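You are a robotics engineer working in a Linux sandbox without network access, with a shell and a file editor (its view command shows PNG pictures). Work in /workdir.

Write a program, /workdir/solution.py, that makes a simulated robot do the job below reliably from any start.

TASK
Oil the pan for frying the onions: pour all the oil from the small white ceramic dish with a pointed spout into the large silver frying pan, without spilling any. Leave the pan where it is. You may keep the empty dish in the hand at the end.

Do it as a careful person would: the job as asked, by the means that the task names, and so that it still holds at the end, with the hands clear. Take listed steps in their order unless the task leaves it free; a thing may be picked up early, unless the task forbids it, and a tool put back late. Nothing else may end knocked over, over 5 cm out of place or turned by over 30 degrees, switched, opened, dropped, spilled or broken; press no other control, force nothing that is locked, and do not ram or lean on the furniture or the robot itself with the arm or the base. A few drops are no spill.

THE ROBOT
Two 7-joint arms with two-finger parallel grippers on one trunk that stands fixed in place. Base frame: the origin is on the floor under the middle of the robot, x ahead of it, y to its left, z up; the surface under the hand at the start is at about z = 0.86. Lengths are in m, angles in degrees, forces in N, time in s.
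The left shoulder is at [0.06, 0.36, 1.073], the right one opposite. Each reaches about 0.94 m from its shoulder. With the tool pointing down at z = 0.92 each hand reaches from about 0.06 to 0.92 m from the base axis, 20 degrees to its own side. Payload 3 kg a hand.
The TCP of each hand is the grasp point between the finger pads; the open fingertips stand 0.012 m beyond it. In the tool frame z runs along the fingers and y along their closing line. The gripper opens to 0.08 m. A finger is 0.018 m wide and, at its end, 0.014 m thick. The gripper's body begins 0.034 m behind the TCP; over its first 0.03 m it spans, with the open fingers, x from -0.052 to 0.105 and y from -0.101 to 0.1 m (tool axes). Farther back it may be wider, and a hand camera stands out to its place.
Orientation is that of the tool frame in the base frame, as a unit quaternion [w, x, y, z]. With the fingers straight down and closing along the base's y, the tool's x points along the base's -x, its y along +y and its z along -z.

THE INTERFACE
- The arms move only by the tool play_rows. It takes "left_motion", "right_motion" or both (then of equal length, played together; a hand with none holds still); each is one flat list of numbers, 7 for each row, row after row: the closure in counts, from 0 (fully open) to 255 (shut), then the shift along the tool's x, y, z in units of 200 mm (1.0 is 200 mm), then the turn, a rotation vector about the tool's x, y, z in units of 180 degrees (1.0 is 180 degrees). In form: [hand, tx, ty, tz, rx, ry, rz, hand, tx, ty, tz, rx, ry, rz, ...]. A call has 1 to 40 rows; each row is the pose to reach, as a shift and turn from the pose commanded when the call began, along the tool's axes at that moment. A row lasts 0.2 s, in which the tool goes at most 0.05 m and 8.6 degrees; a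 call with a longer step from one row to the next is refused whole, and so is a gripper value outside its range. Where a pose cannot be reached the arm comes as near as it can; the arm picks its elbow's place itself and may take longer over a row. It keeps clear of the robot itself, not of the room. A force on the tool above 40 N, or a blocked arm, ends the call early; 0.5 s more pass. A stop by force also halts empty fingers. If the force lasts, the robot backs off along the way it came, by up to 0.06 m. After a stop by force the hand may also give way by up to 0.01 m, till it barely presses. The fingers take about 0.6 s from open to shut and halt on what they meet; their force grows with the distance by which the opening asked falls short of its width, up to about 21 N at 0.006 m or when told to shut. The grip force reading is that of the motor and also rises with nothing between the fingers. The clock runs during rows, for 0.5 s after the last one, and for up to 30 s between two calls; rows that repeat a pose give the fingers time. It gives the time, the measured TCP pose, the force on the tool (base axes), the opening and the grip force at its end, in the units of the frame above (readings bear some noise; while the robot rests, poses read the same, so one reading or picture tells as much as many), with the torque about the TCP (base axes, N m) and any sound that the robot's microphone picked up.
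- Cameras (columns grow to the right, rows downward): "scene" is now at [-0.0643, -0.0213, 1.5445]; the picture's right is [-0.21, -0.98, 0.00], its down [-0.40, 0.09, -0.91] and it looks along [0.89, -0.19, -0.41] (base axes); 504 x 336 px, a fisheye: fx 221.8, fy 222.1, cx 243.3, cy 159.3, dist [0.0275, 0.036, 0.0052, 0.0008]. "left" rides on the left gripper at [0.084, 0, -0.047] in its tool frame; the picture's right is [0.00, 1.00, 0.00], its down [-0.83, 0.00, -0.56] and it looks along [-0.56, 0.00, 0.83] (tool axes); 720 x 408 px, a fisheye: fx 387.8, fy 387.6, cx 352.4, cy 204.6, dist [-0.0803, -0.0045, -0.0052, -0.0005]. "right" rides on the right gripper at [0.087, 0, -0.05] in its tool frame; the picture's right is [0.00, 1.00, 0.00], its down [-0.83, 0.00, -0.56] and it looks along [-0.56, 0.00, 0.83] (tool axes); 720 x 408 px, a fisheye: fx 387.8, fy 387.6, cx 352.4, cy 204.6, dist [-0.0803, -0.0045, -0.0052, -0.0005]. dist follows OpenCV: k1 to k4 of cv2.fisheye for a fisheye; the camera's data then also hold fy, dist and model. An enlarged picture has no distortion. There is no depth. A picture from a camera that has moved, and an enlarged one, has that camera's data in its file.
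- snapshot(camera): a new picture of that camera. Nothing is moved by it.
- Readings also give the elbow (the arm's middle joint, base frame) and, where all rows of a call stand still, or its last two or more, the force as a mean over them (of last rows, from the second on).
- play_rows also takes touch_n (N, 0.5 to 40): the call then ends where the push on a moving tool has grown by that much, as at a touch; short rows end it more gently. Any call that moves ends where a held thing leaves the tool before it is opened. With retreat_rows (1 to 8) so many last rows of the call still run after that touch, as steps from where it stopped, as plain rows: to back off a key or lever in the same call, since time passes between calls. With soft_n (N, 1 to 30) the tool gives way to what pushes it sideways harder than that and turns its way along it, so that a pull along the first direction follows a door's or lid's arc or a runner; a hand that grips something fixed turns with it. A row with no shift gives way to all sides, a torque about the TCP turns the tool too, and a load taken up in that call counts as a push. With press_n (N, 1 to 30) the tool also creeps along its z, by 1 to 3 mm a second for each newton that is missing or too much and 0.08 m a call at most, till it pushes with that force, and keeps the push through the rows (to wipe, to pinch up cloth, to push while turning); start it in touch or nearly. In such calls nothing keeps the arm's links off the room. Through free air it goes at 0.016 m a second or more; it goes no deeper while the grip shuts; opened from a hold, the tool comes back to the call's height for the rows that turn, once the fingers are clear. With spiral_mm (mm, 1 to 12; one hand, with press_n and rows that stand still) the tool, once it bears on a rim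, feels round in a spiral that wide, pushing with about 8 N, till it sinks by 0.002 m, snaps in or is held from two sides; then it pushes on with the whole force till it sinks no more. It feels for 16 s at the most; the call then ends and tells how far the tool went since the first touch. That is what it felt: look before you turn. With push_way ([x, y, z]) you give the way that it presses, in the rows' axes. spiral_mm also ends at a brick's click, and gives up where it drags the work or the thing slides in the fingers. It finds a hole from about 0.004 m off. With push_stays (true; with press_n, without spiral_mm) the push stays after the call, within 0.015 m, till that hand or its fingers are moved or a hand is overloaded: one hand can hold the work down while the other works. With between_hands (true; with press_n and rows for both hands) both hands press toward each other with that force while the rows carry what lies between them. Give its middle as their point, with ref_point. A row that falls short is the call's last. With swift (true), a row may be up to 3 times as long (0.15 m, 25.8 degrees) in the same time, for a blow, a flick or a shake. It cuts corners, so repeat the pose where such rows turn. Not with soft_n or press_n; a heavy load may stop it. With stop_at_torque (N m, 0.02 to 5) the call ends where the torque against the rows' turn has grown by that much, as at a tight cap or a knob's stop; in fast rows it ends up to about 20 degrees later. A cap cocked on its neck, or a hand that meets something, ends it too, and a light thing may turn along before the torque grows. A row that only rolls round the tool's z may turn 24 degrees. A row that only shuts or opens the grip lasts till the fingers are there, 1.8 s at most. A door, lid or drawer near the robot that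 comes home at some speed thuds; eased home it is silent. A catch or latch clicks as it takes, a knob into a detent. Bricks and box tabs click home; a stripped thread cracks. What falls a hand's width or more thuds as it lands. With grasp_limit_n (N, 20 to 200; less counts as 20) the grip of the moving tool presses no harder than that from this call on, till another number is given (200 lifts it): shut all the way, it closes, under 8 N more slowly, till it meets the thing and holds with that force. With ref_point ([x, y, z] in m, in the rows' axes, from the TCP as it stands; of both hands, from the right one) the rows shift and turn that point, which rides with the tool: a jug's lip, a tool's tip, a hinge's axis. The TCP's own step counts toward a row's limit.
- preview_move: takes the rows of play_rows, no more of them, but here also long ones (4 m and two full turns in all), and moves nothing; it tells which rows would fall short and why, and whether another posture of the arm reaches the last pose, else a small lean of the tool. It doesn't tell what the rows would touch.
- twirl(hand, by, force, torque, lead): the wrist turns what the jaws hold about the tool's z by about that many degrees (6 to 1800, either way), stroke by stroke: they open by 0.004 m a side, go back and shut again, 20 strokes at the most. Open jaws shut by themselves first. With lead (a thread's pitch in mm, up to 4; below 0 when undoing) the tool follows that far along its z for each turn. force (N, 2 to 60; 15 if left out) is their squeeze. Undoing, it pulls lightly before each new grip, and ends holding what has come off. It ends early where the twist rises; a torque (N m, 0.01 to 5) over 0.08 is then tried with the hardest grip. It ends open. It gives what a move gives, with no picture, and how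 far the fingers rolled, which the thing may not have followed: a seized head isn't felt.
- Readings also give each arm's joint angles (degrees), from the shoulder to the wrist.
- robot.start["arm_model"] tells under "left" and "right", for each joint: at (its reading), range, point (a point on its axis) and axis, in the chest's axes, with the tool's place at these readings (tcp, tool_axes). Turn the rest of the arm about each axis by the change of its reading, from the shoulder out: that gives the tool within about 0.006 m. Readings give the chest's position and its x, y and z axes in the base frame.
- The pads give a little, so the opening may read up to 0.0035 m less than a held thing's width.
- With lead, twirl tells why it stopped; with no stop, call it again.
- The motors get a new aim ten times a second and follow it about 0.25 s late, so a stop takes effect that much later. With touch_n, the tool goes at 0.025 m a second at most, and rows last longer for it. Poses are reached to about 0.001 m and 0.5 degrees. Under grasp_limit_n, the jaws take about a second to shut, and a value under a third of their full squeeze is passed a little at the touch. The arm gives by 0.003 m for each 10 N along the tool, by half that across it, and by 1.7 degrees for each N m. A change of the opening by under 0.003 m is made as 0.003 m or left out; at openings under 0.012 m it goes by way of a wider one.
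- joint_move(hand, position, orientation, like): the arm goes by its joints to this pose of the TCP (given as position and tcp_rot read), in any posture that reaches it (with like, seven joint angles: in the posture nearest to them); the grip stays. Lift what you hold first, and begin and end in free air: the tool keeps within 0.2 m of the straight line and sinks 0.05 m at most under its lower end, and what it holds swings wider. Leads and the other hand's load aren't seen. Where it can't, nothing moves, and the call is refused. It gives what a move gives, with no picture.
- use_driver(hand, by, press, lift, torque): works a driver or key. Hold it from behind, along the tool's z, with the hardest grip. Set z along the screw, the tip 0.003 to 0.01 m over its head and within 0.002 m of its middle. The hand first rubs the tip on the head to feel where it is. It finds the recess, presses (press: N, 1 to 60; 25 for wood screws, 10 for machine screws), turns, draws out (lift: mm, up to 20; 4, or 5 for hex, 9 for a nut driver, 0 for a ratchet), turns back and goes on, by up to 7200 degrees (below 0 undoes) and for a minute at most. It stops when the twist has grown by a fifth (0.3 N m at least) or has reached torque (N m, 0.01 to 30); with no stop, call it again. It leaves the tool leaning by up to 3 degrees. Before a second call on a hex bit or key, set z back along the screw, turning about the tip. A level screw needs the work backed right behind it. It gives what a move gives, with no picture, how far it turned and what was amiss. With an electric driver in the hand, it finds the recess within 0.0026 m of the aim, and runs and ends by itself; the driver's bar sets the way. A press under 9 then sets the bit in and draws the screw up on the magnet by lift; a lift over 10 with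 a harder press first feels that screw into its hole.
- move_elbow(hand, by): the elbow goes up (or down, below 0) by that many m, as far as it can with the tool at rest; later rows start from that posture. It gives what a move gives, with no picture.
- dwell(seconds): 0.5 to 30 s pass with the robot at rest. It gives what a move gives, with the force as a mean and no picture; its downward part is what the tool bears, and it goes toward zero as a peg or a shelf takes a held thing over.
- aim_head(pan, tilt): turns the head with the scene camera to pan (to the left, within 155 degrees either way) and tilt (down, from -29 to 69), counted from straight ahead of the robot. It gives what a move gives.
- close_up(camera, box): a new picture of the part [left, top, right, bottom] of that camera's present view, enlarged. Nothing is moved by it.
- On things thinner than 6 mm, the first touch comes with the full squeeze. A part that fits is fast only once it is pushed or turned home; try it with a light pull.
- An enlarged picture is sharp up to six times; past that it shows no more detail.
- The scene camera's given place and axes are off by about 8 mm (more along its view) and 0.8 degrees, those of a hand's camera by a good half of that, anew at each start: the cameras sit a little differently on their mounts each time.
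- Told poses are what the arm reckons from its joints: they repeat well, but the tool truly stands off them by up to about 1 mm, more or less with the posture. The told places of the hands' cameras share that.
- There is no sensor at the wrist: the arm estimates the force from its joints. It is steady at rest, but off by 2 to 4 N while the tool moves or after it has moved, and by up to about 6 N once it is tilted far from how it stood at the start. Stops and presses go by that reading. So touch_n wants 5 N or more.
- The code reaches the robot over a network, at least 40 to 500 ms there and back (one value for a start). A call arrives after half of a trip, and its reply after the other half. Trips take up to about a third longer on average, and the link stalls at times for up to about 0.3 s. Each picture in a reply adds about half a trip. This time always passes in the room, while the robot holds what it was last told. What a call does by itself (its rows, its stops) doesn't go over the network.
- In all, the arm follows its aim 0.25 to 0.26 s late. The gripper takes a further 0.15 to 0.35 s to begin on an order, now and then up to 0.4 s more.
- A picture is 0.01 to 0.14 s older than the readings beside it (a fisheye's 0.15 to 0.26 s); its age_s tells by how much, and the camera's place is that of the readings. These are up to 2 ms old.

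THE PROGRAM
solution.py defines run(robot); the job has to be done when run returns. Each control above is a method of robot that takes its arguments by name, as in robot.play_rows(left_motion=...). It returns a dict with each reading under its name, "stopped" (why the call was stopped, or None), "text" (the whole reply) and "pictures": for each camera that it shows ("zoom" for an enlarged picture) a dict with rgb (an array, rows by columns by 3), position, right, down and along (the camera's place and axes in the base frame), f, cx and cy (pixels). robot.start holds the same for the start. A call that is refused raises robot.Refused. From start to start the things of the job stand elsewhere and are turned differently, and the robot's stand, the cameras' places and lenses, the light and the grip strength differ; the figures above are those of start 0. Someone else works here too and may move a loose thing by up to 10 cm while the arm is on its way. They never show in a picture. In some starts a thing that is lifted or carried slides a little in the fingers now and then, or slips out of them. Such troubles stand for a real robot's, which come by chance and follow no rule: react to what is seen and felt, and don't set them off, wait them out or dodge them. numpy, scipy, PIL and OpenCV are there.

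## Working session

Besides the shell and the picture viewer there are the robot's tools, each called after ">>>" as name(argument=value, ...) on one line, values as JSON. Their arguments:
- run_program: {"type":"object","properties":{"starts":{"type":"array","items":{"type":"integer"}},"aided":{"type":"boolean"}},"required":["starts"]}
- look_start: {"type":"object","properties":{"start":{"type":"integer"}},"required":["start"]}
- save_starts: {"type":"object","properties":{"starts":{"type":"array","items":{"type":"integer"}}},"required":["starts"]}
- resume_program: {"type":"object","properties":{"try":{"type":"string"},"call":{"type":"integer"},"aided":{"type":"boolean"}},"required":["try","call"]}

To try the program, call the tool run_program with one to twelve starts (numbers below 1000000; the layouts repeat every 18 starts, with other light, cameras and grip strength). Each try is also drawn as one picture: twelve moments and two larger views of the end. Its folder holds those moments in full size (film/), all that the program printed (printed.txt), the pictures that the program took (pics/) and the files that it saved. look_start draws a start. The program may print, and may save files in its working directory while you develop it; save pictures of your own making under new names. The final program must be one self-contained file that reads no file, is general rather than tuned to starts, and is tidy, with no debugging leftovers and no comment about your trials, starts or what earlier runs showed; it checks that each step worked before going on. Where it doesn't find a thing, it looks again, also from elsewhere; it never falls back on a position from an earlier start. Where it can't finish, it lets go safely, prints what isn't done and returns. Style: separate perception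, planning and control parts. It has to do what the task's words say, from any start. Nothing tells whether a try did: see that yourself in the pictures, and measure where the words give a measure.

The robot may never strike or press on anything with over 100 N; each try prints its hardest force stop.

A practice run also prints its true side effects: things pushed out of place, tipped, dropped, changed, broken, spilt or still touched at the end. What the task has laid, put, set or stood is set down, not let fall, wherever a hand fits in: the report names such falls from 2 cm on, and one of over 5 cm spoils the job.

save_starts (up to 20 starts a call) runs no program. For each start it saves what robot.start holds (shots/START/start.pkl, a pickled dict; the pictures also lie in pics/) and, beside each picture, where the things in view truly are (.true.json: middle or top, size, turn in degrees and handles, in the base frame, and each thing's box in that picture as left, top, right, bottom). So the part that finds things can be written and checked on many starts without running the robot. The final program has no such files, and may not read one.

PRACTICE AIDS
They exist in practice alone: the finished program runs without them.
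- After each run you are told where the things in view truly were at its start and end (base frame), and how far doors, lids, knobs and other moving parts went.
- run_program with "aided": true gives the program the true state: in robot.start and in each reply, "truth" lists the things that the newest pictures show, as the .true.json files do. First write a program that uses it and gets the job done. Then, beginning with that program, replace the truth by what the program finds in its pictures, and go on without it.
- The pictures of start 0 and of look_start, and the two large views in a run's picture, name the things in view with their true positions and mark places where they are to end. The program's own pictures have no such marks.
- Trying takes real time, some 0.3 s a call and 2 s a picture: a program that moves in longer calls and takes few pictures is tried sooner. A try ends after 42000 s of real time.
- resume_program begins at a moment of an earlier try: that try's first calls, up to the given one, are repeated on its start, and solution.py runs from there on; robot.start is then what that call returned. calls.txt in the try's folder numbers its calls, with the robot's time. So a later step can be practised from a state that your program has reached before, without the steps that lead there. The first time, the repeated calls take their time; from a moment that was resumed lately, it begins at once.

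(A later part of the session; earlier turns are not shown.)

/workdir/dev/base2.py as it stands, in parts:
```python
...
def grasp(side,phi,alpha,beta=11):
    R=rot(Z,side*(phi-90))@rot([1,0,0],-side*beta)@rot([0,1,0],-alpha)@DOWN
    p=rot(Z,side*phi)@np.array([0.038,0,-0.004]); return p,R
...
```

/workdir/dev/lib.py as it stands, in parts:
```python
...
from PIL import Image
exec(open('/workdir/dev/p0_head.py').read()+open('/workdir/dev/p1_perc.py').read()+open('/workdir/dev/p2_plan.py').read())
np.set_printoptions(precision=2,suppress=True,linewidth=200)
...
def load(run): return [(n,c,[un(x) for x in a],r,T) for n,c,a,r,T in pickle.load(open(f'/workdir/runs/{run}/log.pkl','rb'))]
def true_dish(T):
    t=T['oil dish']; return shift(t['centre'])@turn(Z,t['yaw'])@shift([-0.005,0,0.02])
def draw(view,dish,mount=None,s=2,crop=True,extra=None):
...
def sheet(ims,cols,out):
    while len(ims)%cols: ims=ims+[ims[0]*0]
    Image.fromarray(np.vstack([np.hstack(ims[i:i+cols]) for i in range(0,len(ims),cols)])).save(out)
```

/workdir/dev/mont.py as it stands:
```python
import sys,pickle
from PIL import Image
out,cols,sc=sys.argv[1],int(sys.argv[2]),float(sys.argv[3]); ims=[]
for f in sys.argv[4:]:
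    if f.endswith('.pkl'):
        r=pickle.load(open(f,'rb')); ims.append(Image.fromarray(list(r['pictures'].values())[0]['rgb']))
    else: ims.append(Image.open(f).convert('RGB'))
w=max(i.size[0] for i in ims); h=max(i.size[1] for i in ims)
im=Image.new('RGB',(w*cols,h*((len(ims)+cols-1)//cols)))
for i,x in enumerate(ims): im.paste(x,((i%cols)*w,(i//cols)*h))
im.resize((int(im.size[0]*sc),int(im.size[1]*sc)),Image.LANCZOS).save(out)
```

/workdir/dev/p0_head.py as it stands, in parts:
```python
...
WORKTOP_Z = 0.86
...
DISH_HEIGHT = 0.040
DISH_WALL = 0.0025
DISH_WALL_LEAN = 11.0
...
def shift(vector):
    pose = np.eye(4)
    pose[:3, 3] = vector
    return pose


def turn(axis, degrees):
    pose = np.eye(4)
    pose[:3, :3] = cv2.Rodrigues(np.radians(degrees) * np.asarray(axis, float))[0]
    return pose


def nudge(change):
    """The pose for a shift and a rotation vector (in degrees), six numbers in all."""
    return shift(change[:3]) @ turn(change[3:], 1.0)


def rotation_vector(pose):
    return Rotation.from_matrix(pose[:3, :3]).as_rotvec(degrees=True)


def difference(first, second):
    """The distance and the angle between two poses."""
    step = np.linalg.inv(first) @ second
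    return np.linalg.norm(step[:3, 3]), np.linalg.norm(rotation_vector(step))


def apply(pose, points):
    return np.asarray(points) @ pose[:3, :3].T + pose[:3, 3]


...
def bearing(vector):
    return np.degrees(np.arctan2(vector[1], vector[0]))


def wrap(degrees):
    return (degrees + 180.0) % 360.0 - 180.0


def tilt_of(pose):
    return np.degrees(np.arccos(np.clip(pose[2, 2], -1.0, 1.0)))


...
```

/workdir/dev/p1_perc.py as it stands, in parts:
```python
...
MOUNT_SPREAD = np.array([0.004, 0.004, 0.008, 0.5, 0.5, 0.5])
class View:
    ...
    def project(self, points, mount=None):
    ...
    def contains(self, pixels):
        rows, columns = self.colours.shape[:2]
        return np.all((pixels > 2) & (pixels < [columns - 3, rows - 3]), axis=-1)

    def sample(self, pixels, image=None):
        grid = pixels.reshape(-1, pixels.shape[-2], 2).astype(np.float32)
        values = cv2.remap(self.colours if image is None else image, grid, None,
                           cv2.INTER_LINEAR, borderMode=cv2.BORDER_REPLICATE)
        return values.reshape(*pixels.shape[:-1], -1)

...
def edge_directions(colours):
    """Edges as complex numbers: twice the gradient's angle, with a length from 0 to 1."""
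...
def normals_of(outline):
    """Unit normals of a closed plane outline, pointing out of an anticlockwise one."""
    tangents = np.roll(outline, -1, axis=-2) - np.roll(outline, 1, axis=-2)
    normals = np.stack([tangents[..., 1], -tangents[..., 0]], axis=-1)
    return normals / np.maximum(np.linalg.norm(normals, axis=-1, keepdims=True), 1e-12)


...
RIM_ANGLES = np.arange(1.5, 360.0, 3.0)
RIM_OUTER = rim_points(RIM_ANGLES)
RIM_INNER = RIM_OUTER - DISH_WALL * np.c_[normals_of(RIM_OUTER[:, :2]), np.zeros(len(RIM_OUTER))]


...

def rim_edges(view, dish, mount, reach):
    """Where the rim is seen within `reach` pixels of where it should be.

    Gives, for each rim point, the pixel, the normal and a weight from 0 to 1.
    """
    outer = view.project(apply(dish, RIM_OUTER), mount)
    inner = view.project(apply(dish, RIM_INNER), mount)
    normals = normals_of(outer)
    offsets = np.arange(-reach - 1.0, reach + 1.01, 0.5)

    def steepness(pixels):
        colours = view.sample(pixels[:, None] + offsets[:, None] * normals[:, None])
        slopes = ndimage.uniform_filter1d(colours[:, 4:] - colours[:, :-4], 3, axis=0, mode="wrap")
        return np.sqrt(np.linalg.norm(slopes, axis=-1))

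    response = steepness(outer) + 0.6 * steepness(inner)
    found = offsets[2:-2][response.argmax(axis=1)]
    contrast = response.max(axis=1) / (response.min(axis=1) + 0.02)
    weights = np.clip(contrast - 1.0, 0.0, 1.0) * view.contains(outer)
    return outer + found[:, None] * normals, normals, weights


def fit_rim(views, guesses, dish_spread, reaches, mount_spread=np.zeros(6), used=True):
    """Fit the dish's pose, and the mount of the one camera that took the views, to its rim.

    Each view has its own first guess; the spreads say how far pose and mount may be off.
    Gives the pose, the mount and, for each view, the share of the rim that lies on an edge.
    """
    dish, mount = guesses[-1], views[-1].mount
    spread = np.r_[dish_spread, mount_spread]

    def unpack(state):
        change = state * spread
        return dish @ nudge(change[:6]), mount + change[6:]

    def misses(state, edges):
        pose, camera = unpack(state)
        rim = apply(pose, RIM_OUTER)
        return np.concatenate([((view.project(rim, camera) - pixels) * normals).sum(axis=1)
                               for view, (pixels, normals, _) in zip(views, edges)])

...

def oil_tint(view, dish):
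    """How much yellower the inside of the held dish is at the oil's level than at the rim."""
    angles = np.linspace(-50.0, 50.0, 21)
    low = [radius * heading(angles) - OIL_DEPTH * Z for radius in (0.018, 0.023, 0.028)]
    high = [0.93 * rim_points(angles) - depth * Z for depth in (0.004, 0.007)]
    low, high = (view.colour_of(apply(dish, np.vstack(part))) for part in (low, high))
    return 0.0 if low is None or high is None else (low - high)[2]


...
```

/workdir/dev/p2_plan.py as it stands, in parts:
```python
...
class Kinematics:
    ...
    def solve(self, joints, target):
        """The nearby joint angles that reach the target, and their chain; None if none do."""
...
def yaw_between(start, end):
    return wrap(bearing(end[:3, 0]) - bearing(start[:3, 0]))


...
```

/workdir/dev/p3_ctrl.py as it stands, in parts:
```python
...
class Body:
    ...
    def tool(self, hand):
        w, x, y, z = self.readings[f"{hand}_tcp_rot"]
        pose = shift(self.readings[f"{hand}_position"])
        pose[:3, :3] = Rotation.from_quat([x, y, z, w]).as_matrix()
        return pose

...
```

View /tmp/cal_011_start1.png

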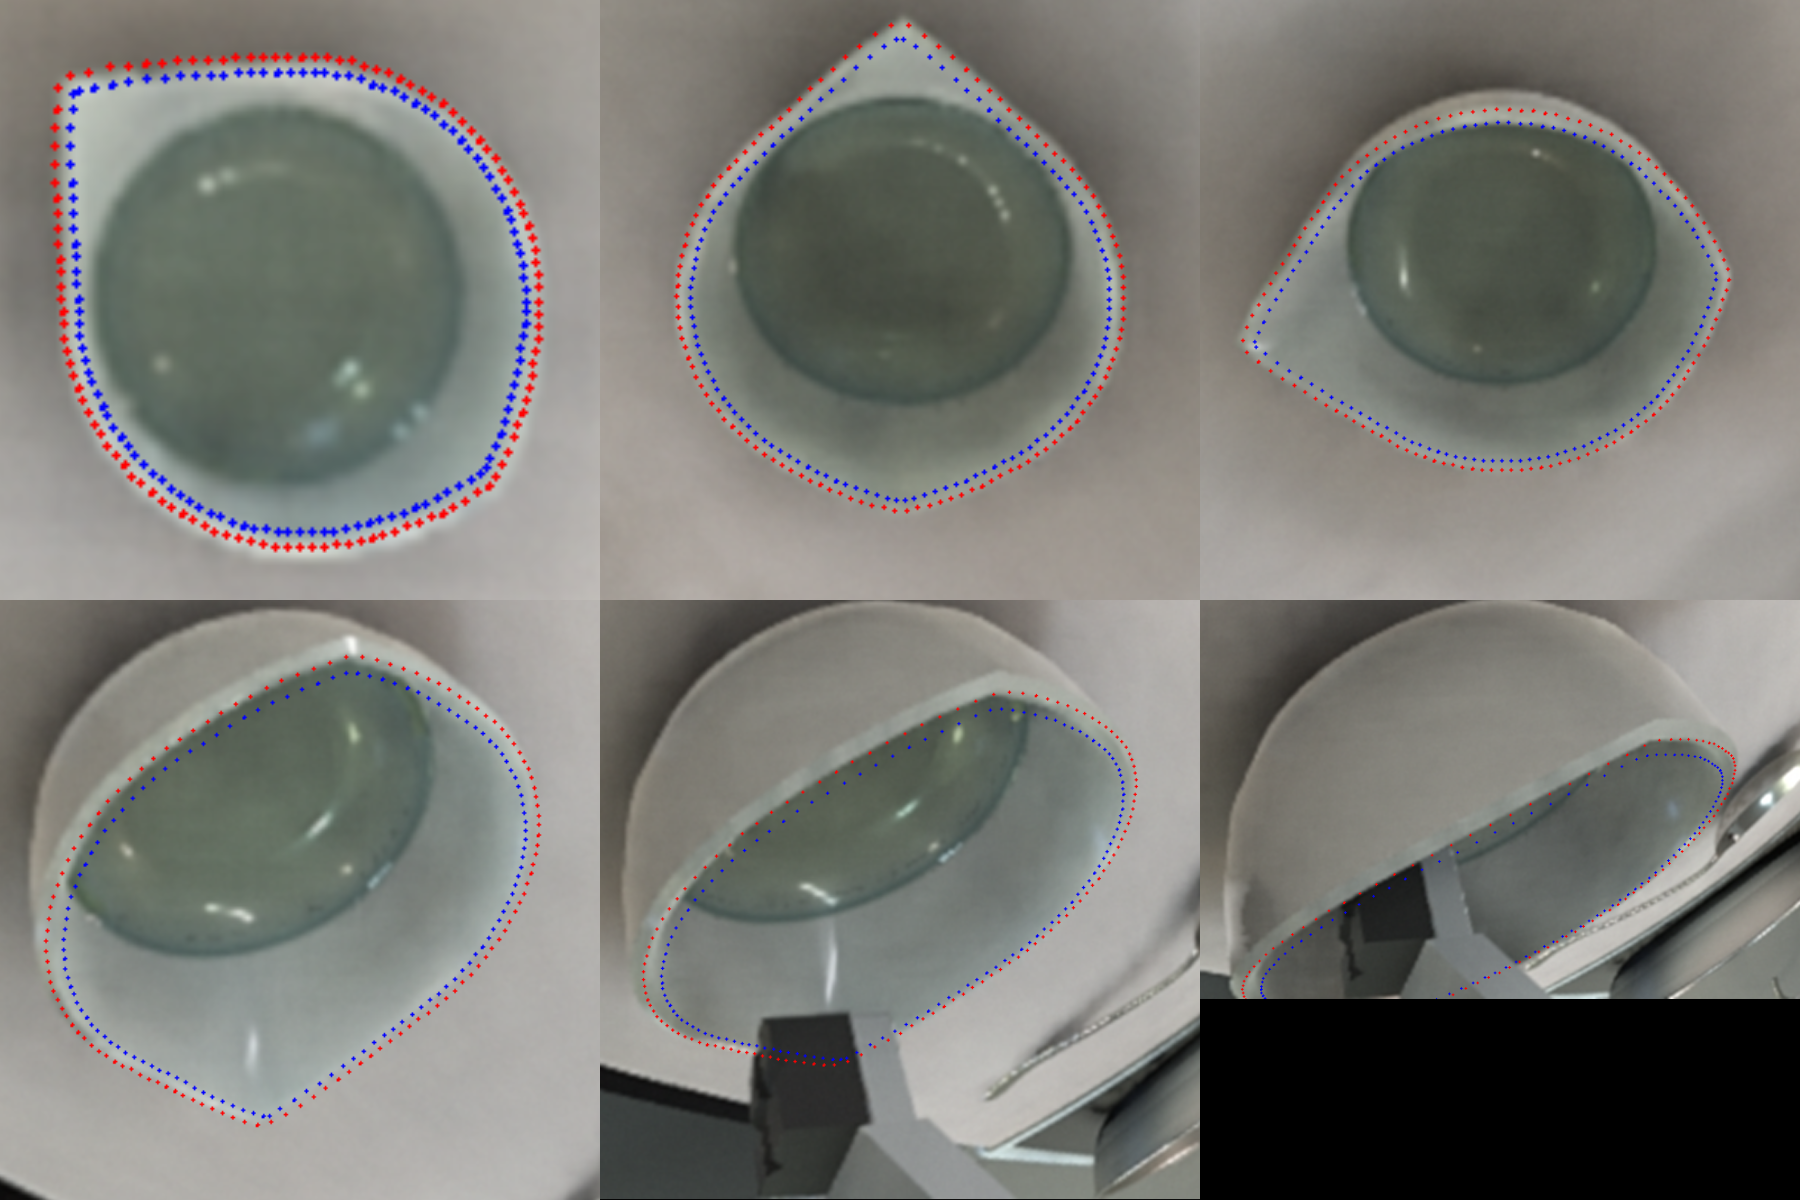

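View /tmp/cal_011_start7.png

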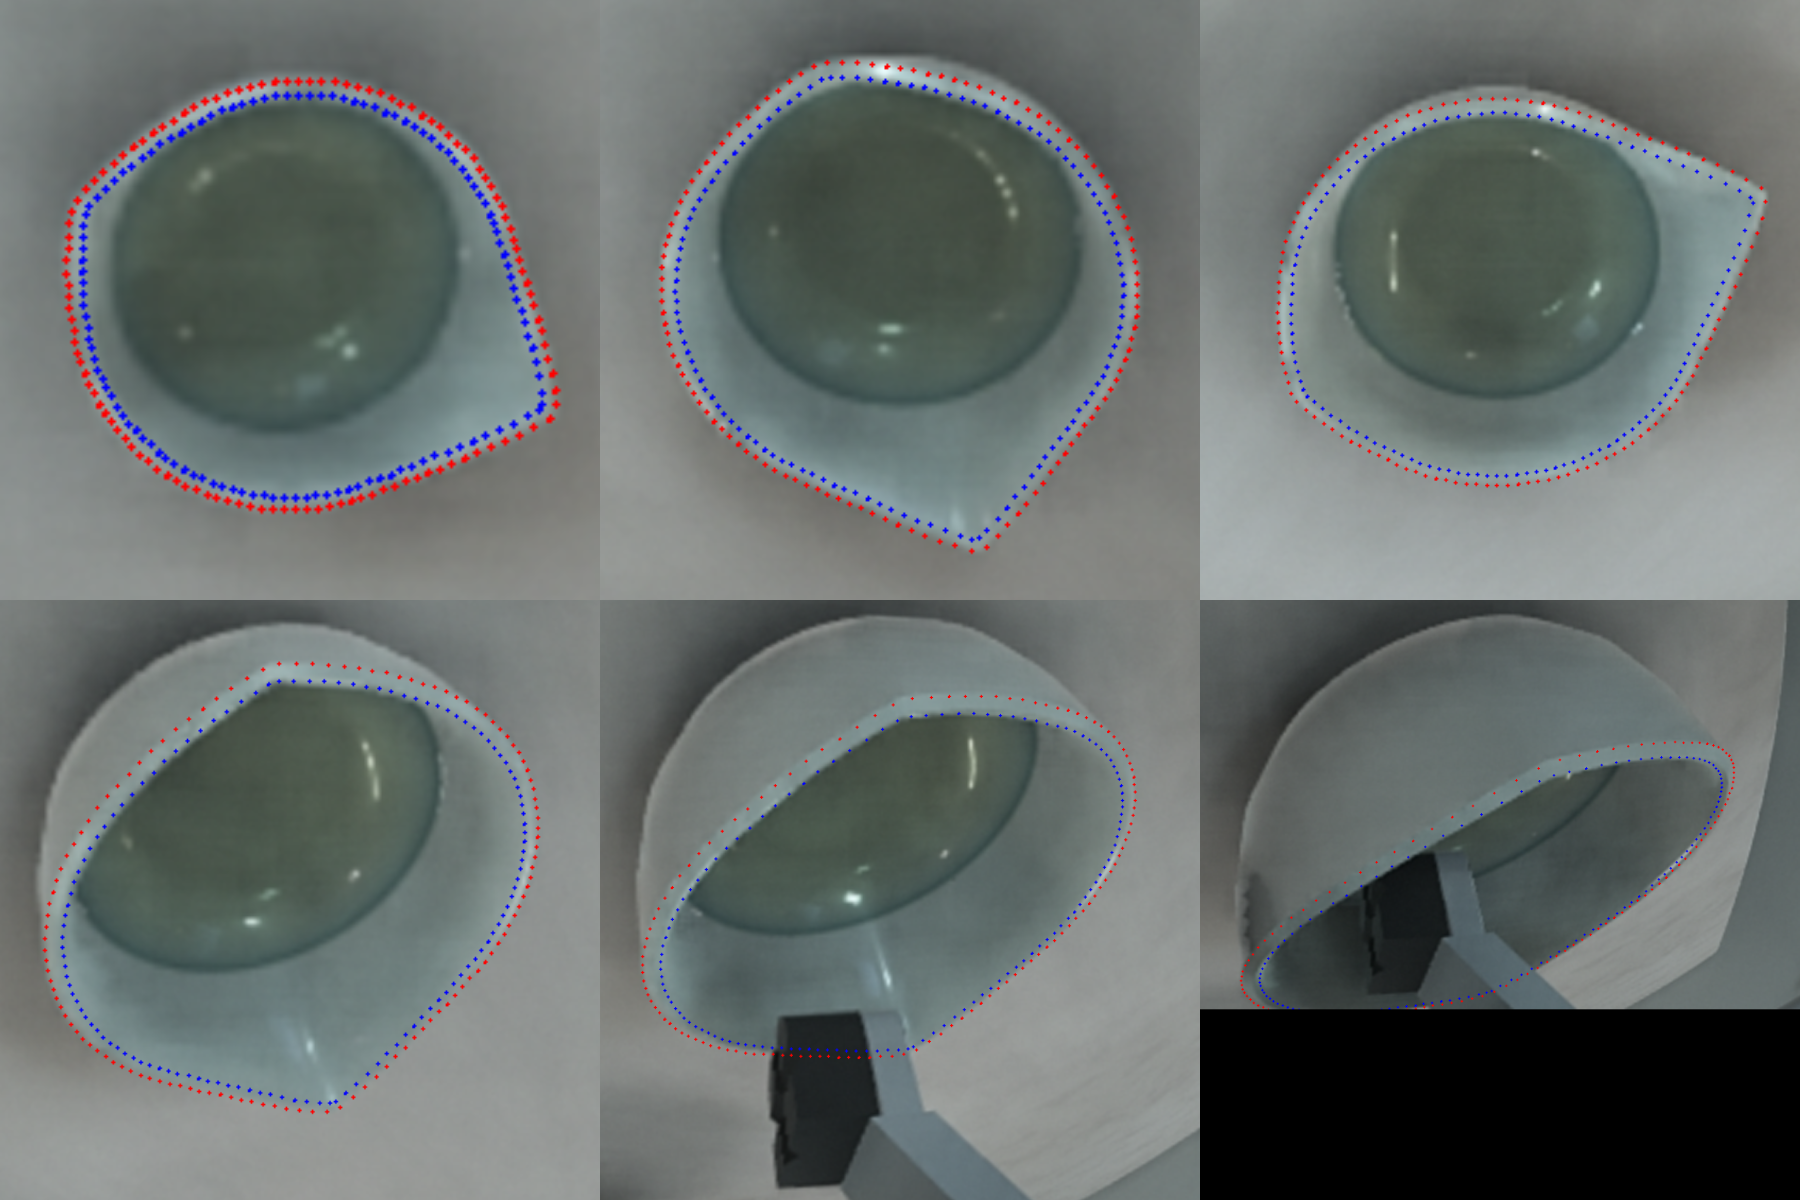

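```bash
cd /workdir && python3 - <<'E'
s=open('dev/p1_perc.py').read()
a=s.index('def rim_edges'); b=s.index('def oil_tint')
new='''def rim_edges(view, dish, mount, reach):
    """Where the rim is seen within `reach` of where it should be.

    Gives, for each rim point, the pixel, the normal and a weight from 0 to 1. Of the rim's two
    edges, the one that hides what lies behind it counts most; the other is a faint crease.
    """
    outer = view.project(apply(dish, RIM_OUTER), mount)
    inner = view.project(apply(dish, RIM_INNER), mount)
    sights = apply(np.linalg.inv(dish), view.pose[:3, 3]) - RIM_OUTER
    distances = np.linalg.norm(sights, axis=1)
    outside_seen = np.clip(0.5 + 4.0 * (sights * WALL_NORMALS).sum(axis=1) / distances, 0.0, 1.0)
    units = np.maximum(RIM_UNIT * view.picture["f"] / distances, 1.0)[:, None]
    normals = normals_of(outer)
    offsets = np.arange(-reach - 1.0, reach + 1.01, 0.5)

    def steepness(pixels):
        colours = view.sample(pixels[:, None] + offsets[:, None] * (units * normals)[:, None])
        slopes = ndimage.uniform_filter1d(colours[:, 4:] - colours[:, :-4], 3, axis=0, mode="wrap")
        return np.sqrt(np.linalg.norm(slopes, axis=-1))

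    inner_share = (0.25 + 0.5 * outside_seen)[:, None]
    response = (1.0 - inner_share) * steepness(outer) + inner_share * steepness(inner)
    found = offsets[2:-2][response.argmax(axis=1)]
    contrast = response.max(axis=1) / (response.min(axis=1) + 0.012)
    weights = np.clip(contrast - 1.0, 0.0, 1.0) * view.contains(outer)
    return outer + found[:, None] * units * normals, normals / units, weights


def fit_rim(views, guesses, dish_spread, reaches, mount_spread=np.zeros(6), used=True):
    """Fit the dish's pose, and the mount of the one camera that took the views, to its rim.

    Each view has its own first guess; the spreads say how far pose and mount may be off.
    Gives the pose, the mount and, for each view, the share of the rim that lies on an edge.
    """
    dish, mount = guesses[-1], views[-1].mount
    spread = np.r_[dish_spread, mount_spread]

    def unpack(state):
        change = state * spread
        return dish @ nudge(change[:6]), mount + change[6:]

    def misses(state, edges):
        pose, camera = unpack(state)
        rim = apply(pose, RIM_OUTER)
        return np.concatenate([((view.project(rim, camera) - pixels) * normals).sum(axis=1)
                               for view, (pixels, normals, _) in zip(views, edges)])

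    state = np.zeros(12)
    edges = [rim_edges(view, guess, view.mount, reaches[0]) for view, guess in zip(views, guesses)]
    for reach, next_reach in zip(reaches, (*reaches[1:], 6.0)):
        trust = np.concatenate([weights * used for _, _, weights in edges])
        for tolerance in (2 * reach, reach / 2, reach / 4, reach / 6):
            miss = misses(state, edges)
            slopes = np.array([misses(state + 1e-3 * unit, edges) - miss for unit in np.eye(12)])
            slopes /= 1e-3
            weighted = slopes * 0.1 * trust / (1.0 + (miss / max(tolerance, 0.7)) ** 2)
            state -= np.linalg.solve(weighted @ slopes.T + np.eye(12), weighted @ miss + state)
        edges = [rim_edges(view, *unpack(state), next_reach) for view in views]
    on_edge = (np.abs(misses(state, edges)) < 1.6).reshape(len(views), -1)
    support = [(hits * weights * used).sum() / max((weights * used).sum(), 30.0)
               for hits, (_, _, weights) in zip(on_edge, edges)]
    return (*unpack(state), support)


def measure_dish(views, guesses):
    """The standing dish's pose and the camera's mount, from views that face different ways."""
    spread = [0.01, 0.01, 0.01, 0.01, 0.01, 6.0]
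    guesses = [fit_rim([view], [guess], spread, (6, 4))[0] for view, guess in zip(views, guesses)]
    guesses[-1][2, 3] = WORKTOP_Z + DISH_HEIGHT
    spread[2] = 0.001
    dish, mount, support = fit_rim(views, guesses, spread, (6, 4, 3), MOUNT_SPREAD)
    return dish, mount, min(support)


def check_dish(view, dish):
    """The standing dish's pose, found again close to the last one, and how well it is seen."""
    spread = [0.003, 0.003, 0.0005, 0.01, 0.01, 3.0]
    dish, _, support = fit_rim([view], [dish], spread, (8, 5, 3))
    return dish, support[0]


def track_in_hand(view, dish, grasp):
    """Find the held dish again, given its last pose and the tool's pose in its frame.

    It can slide along its wall, sink, and swing about the line on which the fingers close.
    Gives its pose and the share of its rim that was seen there.
    """
    used = np.abs(wrap(RIM_ANGLES - bearing(grasp[:3, 3]))) > 25.0
    edges = edge_directions(cv2.GaussianBlur(view.colours, (0, 0), 2.0))
    edges = np.dstack([edges.real, edges.imag])
    tool_in_dish = np.linalg.inv(grasp)
    guesses = np.array([
        dish @ grasp @ shift(sink * Z) @ turn(Y, swing) @ tool_in_dish @ turn(Z, slide)
        for sink in np.arange(-0.003, 0.0151, 0.0015)
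        for swing in np.arange(-20.0, 20.1, 2.0)
        for slide in np.arange(-12.0, 12.1, 3.0)])
    scores = 0.0
    for outline in (RIM_OUTER, RIM_INNER):
        pixels = view.project(outline @ guesses[:, :3, :3].mT + guesses[:, None, :3, 3])
        normals = normals_of(pixels) @ [1.0, 1.0j]
        agreement = np.real(view.sample(pixels, edges) @ [1.0, 1.0j] * normals.conj() ** 2)
        scores = scores + (agreement * view.contains(pixels) * used).sum(axis=1)
    spread = [0.002, 0.002, 0.002, 3.0, 3.0, 3.0]
    fits = [fit_rim([view], [guess], spread, (6, 4, 3), used=used)
            for guess in (dish, guesses[scores.argmax()])]
    pose, _, support = max(fits, key=lambda fit: fit[2][0])
    return pose, support[0]


'''
s=s[:a]+new+s[b:]
s=s.replace('''RIM_INNER = RIM_OUTER - DISH_WALL * np.c_[normals_of(RIM_OUTER[:, :2]), np.zeros(len(RIM_OUTER))]
''','''RIM_NORMALS = np.c_[normals_of(RIM_OUTER[:, :2]), np.zeros(len(RIM_OUTER))]
RIM_INNER = RIM_OUTER - DISH_WALL * RIM_NORMALS
WALL_NORMALS = RIM_NORMALS - np.tan(np.radians(DISH_WALL_LEAN)) * Z
RIM_UNIT = 0.0004  # the rim is sought in steps of this length, or of a pixel if that is more
''')
open('dev/p1_perc.py','w').write(s)
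E
cat > dev/t_cal.py <<'E'
from lib import *
for run in sys.argv[1:]:
    L=load(run)
    m=[e for e in L if e[0]=='measure_dish'][0]; cs=[e for e in L if e[0]=='check_dish']
    views=m[2][0]; T=true_dish(m[4])
    d,mo,sup=measure_dish(views,m[2][1])
    print(run,(d-T)[:3,3]*1e3,round(yaw_between(T,d),1),mo[:3]*1e3,mo[3:],np.array(sup))
    ims=[draw(v,d,mo) for v in views]
    for c in cs:
        v=c[2][0]; v.mount=mo
        d2,s=check_dish(v,d); print('   check',(d2-T)[:3,3]*1e3,round(yaw_between(T,d2),1),round(s,2))
        views=views+[v]
        for w in views: w.mount=mo
        d,mo,sup=fit_rim(views,[d]*len(views),[0.002,0.002,0.0005,0.01,0.01,3],(8,5,3),MOUNT_SPREAD/2)
        print('   joint',(d-T)[:3,3]*1e3,round(yaw_between(T,d),1),mo[:3]*1e3,mo[3:],np.array(sup))
    sheet([draw(v,d,mo) for v in views],3,f'/tmp/cal_{run}.png')
E
cd dev && python3 t_cal.py 011_start1 011_start7
```

```text
011_start1 [0.43 0.87 0.02] -0.3 [-1.89  0.17  3.19] [-0.01 -0.03  0.01] 0.7666666666666667
   check [-0.37  1.46 -0.14] -0.2 0.88
   joint [ 0.29  1.26 -0.04] -0.2 [-1.45 -0.06  2.72] [-0.03 -0.02  0.06] [0.76 0.9  0.93 0.88]
   check [-0.37  0.79 -0.04] 0.8 0.77
   joint [ 0.25  1.33 -0.06] 0.1 [-1.28 -0.59  2.64] [-0.14 -0.05  0.05] [0.75 0.9  0.96 0.87 0.77]
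   check [0.27 1.34 0.25] 0.1 0.76
   joint [ 0.27  1.45 -0.11] 0.3 [-1.25 -0.89  3.14] [-0.21 -0.04  0.01] [0.77 0.88 0.96 0.86 0.77 0.8 ]
011_start7 [ 0.44  0.28 -0.01] 0.0 [0.79 1.8  2.23] [-0.26 -0.    0.04] 0.7079715922272379
   check [ 0.01  1.99 -0.05] 0.1 0.96
   joint [-0.11  0.61  0.14] 0.1 [0.06 1.08 1.81] [-0.33  0.14 -0.04] [0.67 0.91 0.92 0.98]
   check [-0.63  0.5  -0.03] 0.6 0.89
   joint [-0.19  0.51  0.21] 0.1 [-0.27  1.43  1.58] [-0.26  0.21 -0.09] [0.72 0.9  0.92 0.97 0.89]
   check [-0.16  0.59  0.31] 0.5 0.75
   joint [-0.14  0.49  0.29] 0.3 [-0.34  1.53  1.61] [-0.26  0.23 -0.14] [0.72 0.96 0.92 0.98 0.89 0.8 ]
```

```bash
cd /workdir && python3 - <<'E'
s=open('dev/p1_perc.py').read()
s=s.replace("edges = [rim_edges(view, guess, view.mount, reaches[0]) for view, guess in zip(views, guesses)]","edges = [rim_edges(view, guess, mount, reaches[0]) for view, guess in zip(views, guesses)]")
a=s.index('def check_dish'); b=s.index('def track_in_hand')
s=s[:a]+'''def refine_dish(views, dish):
    """As `measure_dish`, with one more view; that one is rated low if the dish has moved."""
    spread = [0.003, 0.003, 0.0005, 0.01, 0.01, 3.0]
    seen, mount, support = fit_rim(views[-1:], [dish], spread, (8, 5, 3))
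    if difference(seen, dish)[0] > 0.005:
        return dish, mount, 0.0
    dish, mount, support = fit_rim(views, [dish] * len(views), spread, (8, 5, 3), MOUNT_SPREAD / 2)
    return dish, mount, support[-1]


'''+s[b:]
open('dev/p1_perc.py','w').write(s)
E
cat > dev/t_trk.py <<'E'
from lib import *
for run in sys.argv[1:]:
    L=load(run)
    m=[e for e in L if e[0]=='measure_dish'][0]; cs=[e for e in L if e[0]=='check_dish']
    views=m[2][0]; T=true_dish(m[4])
    d,mo,sup=measure_dish(views,m[2][1])
    for c in cs:
        v=c[2][0]; v.mount=mo; views=views+[v]
        d,mo,s=refine_dish(views,d)
    camtool=None; ims=[]; grasp=None
    for e in L:
        if e[0]!='track_in_hand': continue
        v,dish,g=e[2]; tool=dish@g; v.mount=mo
        if grasp is None:
            tool0=views[-1].pose@np.linalg.inv(v.pose)@tool
            grasp=np.linalg.inv(d)@tool0
        pred=tool@np.linalg.inv(grasp)
        r,s=track_in_hand(v,pred,grasp); t=e[4]['oil dish']
        ch=np.linalg.inv(pred)@r
        print(run,'sup %.2f'%s,ch[:3,3]*1e3,rotation_vector(ch),'err',(apply(r,[0.005,0,-0.02])-t['centre'])*1e3,'yaw %.0f tilt %.0f/%d'%(wrap(bearing(r[:,0])-t['yaw']),tilt_of(r),t['tilt']))
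        grasp=np.linalg.inv(r)@tool
        ims.append(draw(v,r))
    sheet(ims,4,f'/tmp/trk_{run}.png')
E
cd dev && python3 t_trk.py 011_start1 011_start7; python3 mont.py /tmp/m.png 1 0.8 /tmp/trk_011_start1.png /tmp/trk_011_start7.png
```

```text
011_start1 sup 0.62 [-0.93  0.71  1.45] [3.31 2.28 9.08] err [6.17 2.29 1.52] yaw 14 tilt 4/1
011_start1 sup 0.71 [ 0.42 -0.8  -0.76] [-3.19 -0.65 -0.5 ] err [5.68 1.59 0.47] yaw 14 tilt 2/1
011_start1 sup 0.79 [ 1.51 -2.19 -0.79] [-0.64 -0.13 -0.47] err [-0.24 -0.76  3.83] yaw -38 tilt 100/100
011_start1 sup 0.64 [-0.41  0.61  0.49] [-0.09 -0.39 -0.82] err [3.19 1.98 0.5 ] yaw 12 tilt 1/1
011_start7 sup 0.73 [ 1.49  0.5  -1.29] [ 1.03  4.19 -2.32] err [-2.02 -3.22  1.44] yaw 5 tilt 4/4
011_start7 sup 0.96 [ 2.01 -1.47 -1.79] [-2.64 -7.7   3.39] err [1.32 1.88 0.42] yaw 8 tilt 8/8
011_start7 sup 0.99 [0.45 0.01 0.31] [ 0.29  0.13 -1.35] err [-1.41  0.32  2.03] yaw -21 tilt 102/102
011_start7 sup 0.82 [ 0.36  0.1  -0.35] [ 0.15 -0.3  -1.14] err [0.97 1.13 1.36] yaw 6 tilt 1/0
```

View /tmp/m.png

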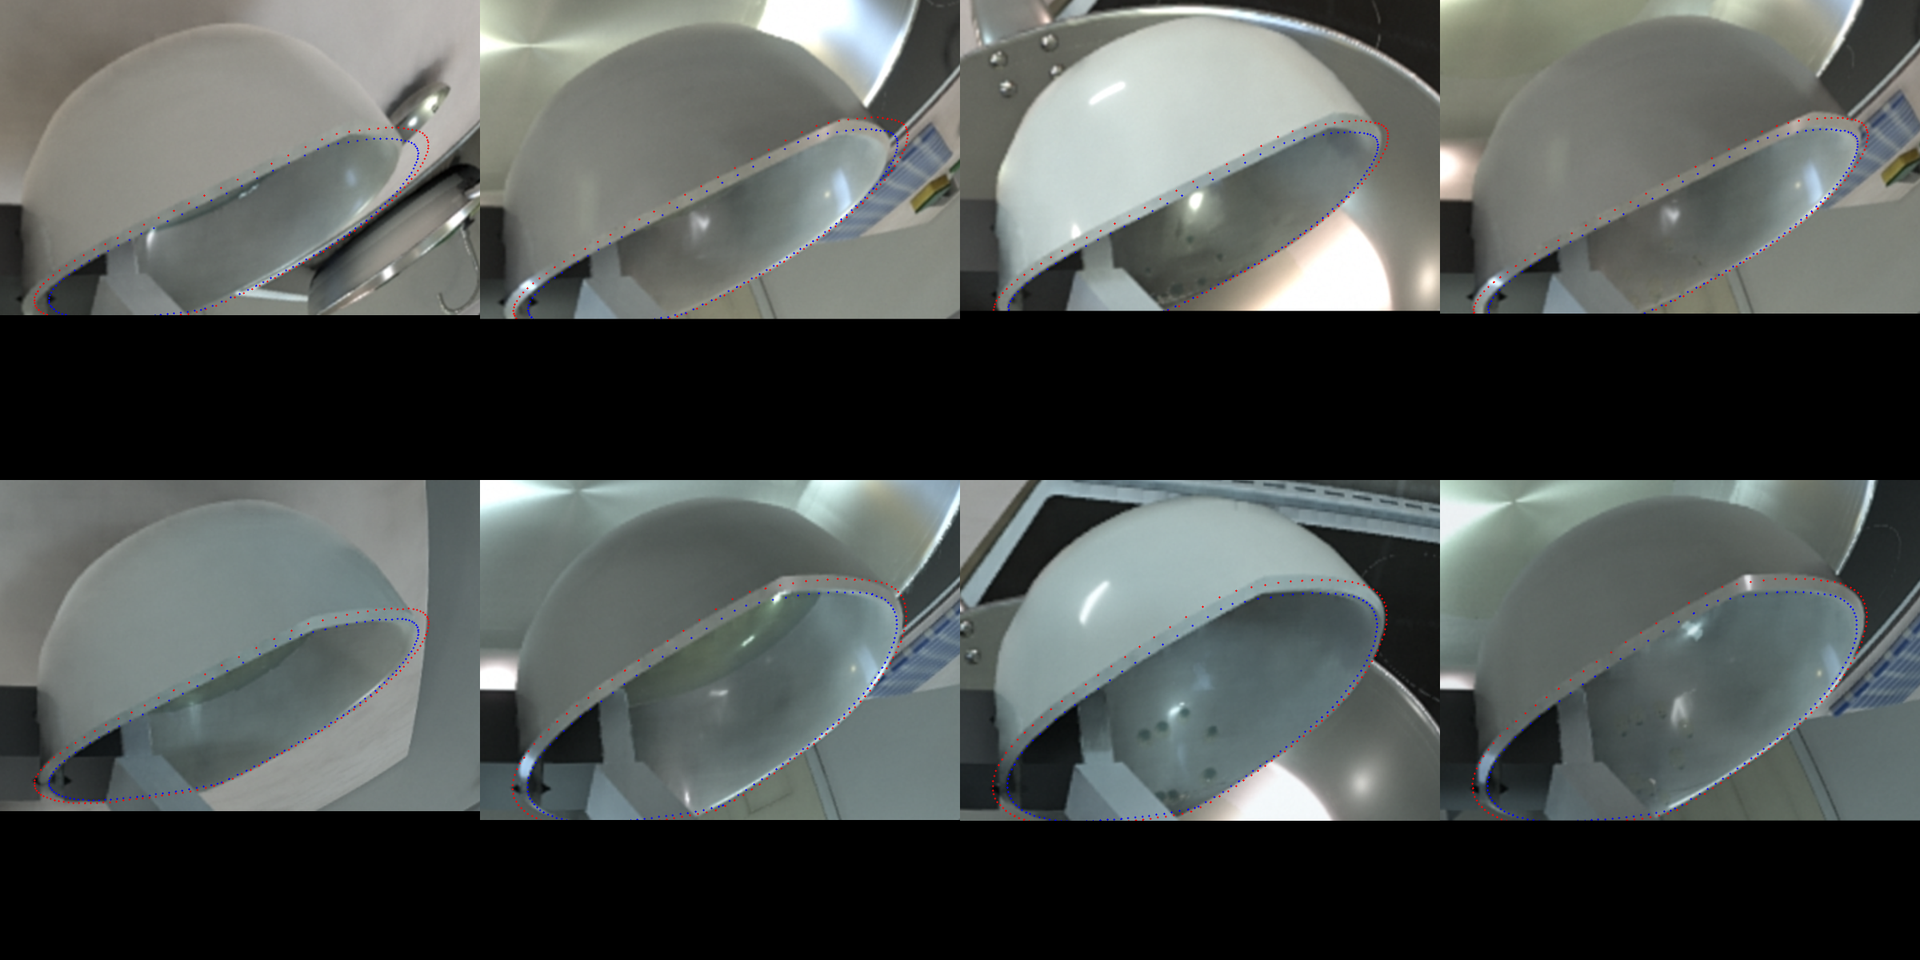

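```bash
cd /workdir && python3 - <<'E'
s=open('dev/p1_perc.py').read()
s=s.replace('''def fit_rim(views, guesses, dish_spread, reaches, mount_spread=np.zeros(6), used=True):
    """Fit the dish's pose, and the mount of the one camera that took the views, to its rim.

    Each view has its own first guess; the spreads say how far pose and mount may be off.
''','''def fit_rim(views, guesses, dish_spread, reaches, mount_spread=np.zeros(6), pivot=np.eye(4),
            used=True):
    """Fit the dish's pose, and the mount of the one camera that took the views, to its rim.

    Each view has its own first guess. The spreads say how far pose and mount may be off, the
    pose in the axes of `pivot`, a frame on the dish.
''')
s=s.replace("return dish @ nudge(change[:6]), mount + change[6:]","return dish @ pivot @ nudge(change[:6]) @ np.linalg.inv(pivot), mount + change[6:]")
a=s.index('def track_in_hand'); b=s.index('def oil_tint')
s=s[:a]+'''def track_in_hand(view, dish, grasp):
    """Find the held dish again, given its last pose and the tool's pose in its frame.

    Its wall stays between the pads, where it can slide, sink, swing and twist a little.
    Gives its pose and the share of its rim that was seen there.
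    """
    used = np.abs(wrap(RIM_ANGLES - bearing(grasp[:3, 3]))) > 25.0
    edges = edge_directions(cv2.GaussianBlur(view.colours, (0, 0), 2.0))
    edges = np.dstack([edges.real, edges.imag])
    tool_in_dish = np.linalg.inv(grasp)
    sinks = np.array([shift(sink * Z) for sink in np.arange(-0.003, 0.0151, 0.0015)])
    swings = np.array([turn(Y, swing) for swing in np.arange(-20.0, 20.1, 2.0)])
    twists = np.array([turn(Z, twist) for twist in np.arange(-8.0, 8.1, 4.0)])
    slides = np.array([turn(Z, slide) for slide in np.arange(-10.0, 10.1, 5.0)])
    guesses = (dish @ grasp @ sinks[:, None, None, None] @ swings[:, None, None] @ twists[:, None]
               @ tool_in_dish @ slides).reshape(-1, 4, 4)
    scores = 0.0
    for outline in (RIM_OUTER[::2], RIM_INNER[::2]):
        pixels = view.project(outline @ guesses[:, :3, :3].mT + guesses[:, None, :3, 3])
        normals = normals_of(pixels) @ [1.0, 1.0j]
        agreement = np.real(view.sample(pixels, edges) @ [1.0, 1.0j] * normals.conj() ** 2)
        scores = scores + (agreement * view.contains(pixels) * used[::2]).sum(axis=1)
    spread = [0.002, 0.0004, 0.002, 1.0, 3.0, 3.0]
    fits = [fit_rim([view], [guess], spread, (6, 4, 3), pivot=grasp, used=used)
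            for guess in (dish, guesses[scores.argmax()])]
    pose, _, support = max(fits, key=lambda fit: fit[2][0])
    return pose, support[0]


'''+s[b:]
open('dev/p1_perc.py','w').write(s)
E
cd dev && time python3 t_trk.py 011_start1 011_start7; python3 mont.py /tmp/m.png 1 0.8 /tmp/trk_011_start1.png /tmp/trk_011_start7.png
```

```text
011_start1 sup 0.50 [ 6.54  0.43 -0.19] [ 2.06 -0.13  0.95] err [-0.38 -3.24  0.03] yaw 6 tilt 2/1
011_start1 sup 0.75 [-2.24  0.07 -0.15] [-1.42  0.64 -5.92] err [ 1.12 -0.66 -0.45] yaw 0 tilt 1/1
011_start1 sup 0.96 [ 1.11  0.27 -1.19] [-0.35 -0.2  -0.54] err [ 1.63  0.16 -0.53] yaw 2 tilt 99/100
011_start1 sup 0.81 [-0.93 -0.2   0.79] [-0.16 -0.14  0.43] err [ 0.51 -0.94 -0.38] yaw -0 tilt 2/1
011_start7 sup 0.74 [ 1.07  0.09 -1.11] [ 0.79  4.12 -0.46] err [-1.85 -3.73  1.63] yaw 6 tilt 4/4
011_start7 sup 0.95 [ 5.31 -0.24 -3.13] [-0.67 -8.36 -3.77] err [-0.33 -0.93 -0.68] yaw 3 tilt 8/8
011_start7 sup 0.98 [-0.37  0.07  0.79] [-0.1   0.43 -0.14] err [ 0.46 -0.21  0.49] yaw -11 tilt 102/102
011_start7 sup 0.84 [ 0.19  0.05 -0.24] [-0.13 -0.42 -0.57] err [ 0.05 -0.75  0.46] yaw 2 tilt 1/0
real	0m3.207s
user	0m2.957s
sys	0m0.371s
```

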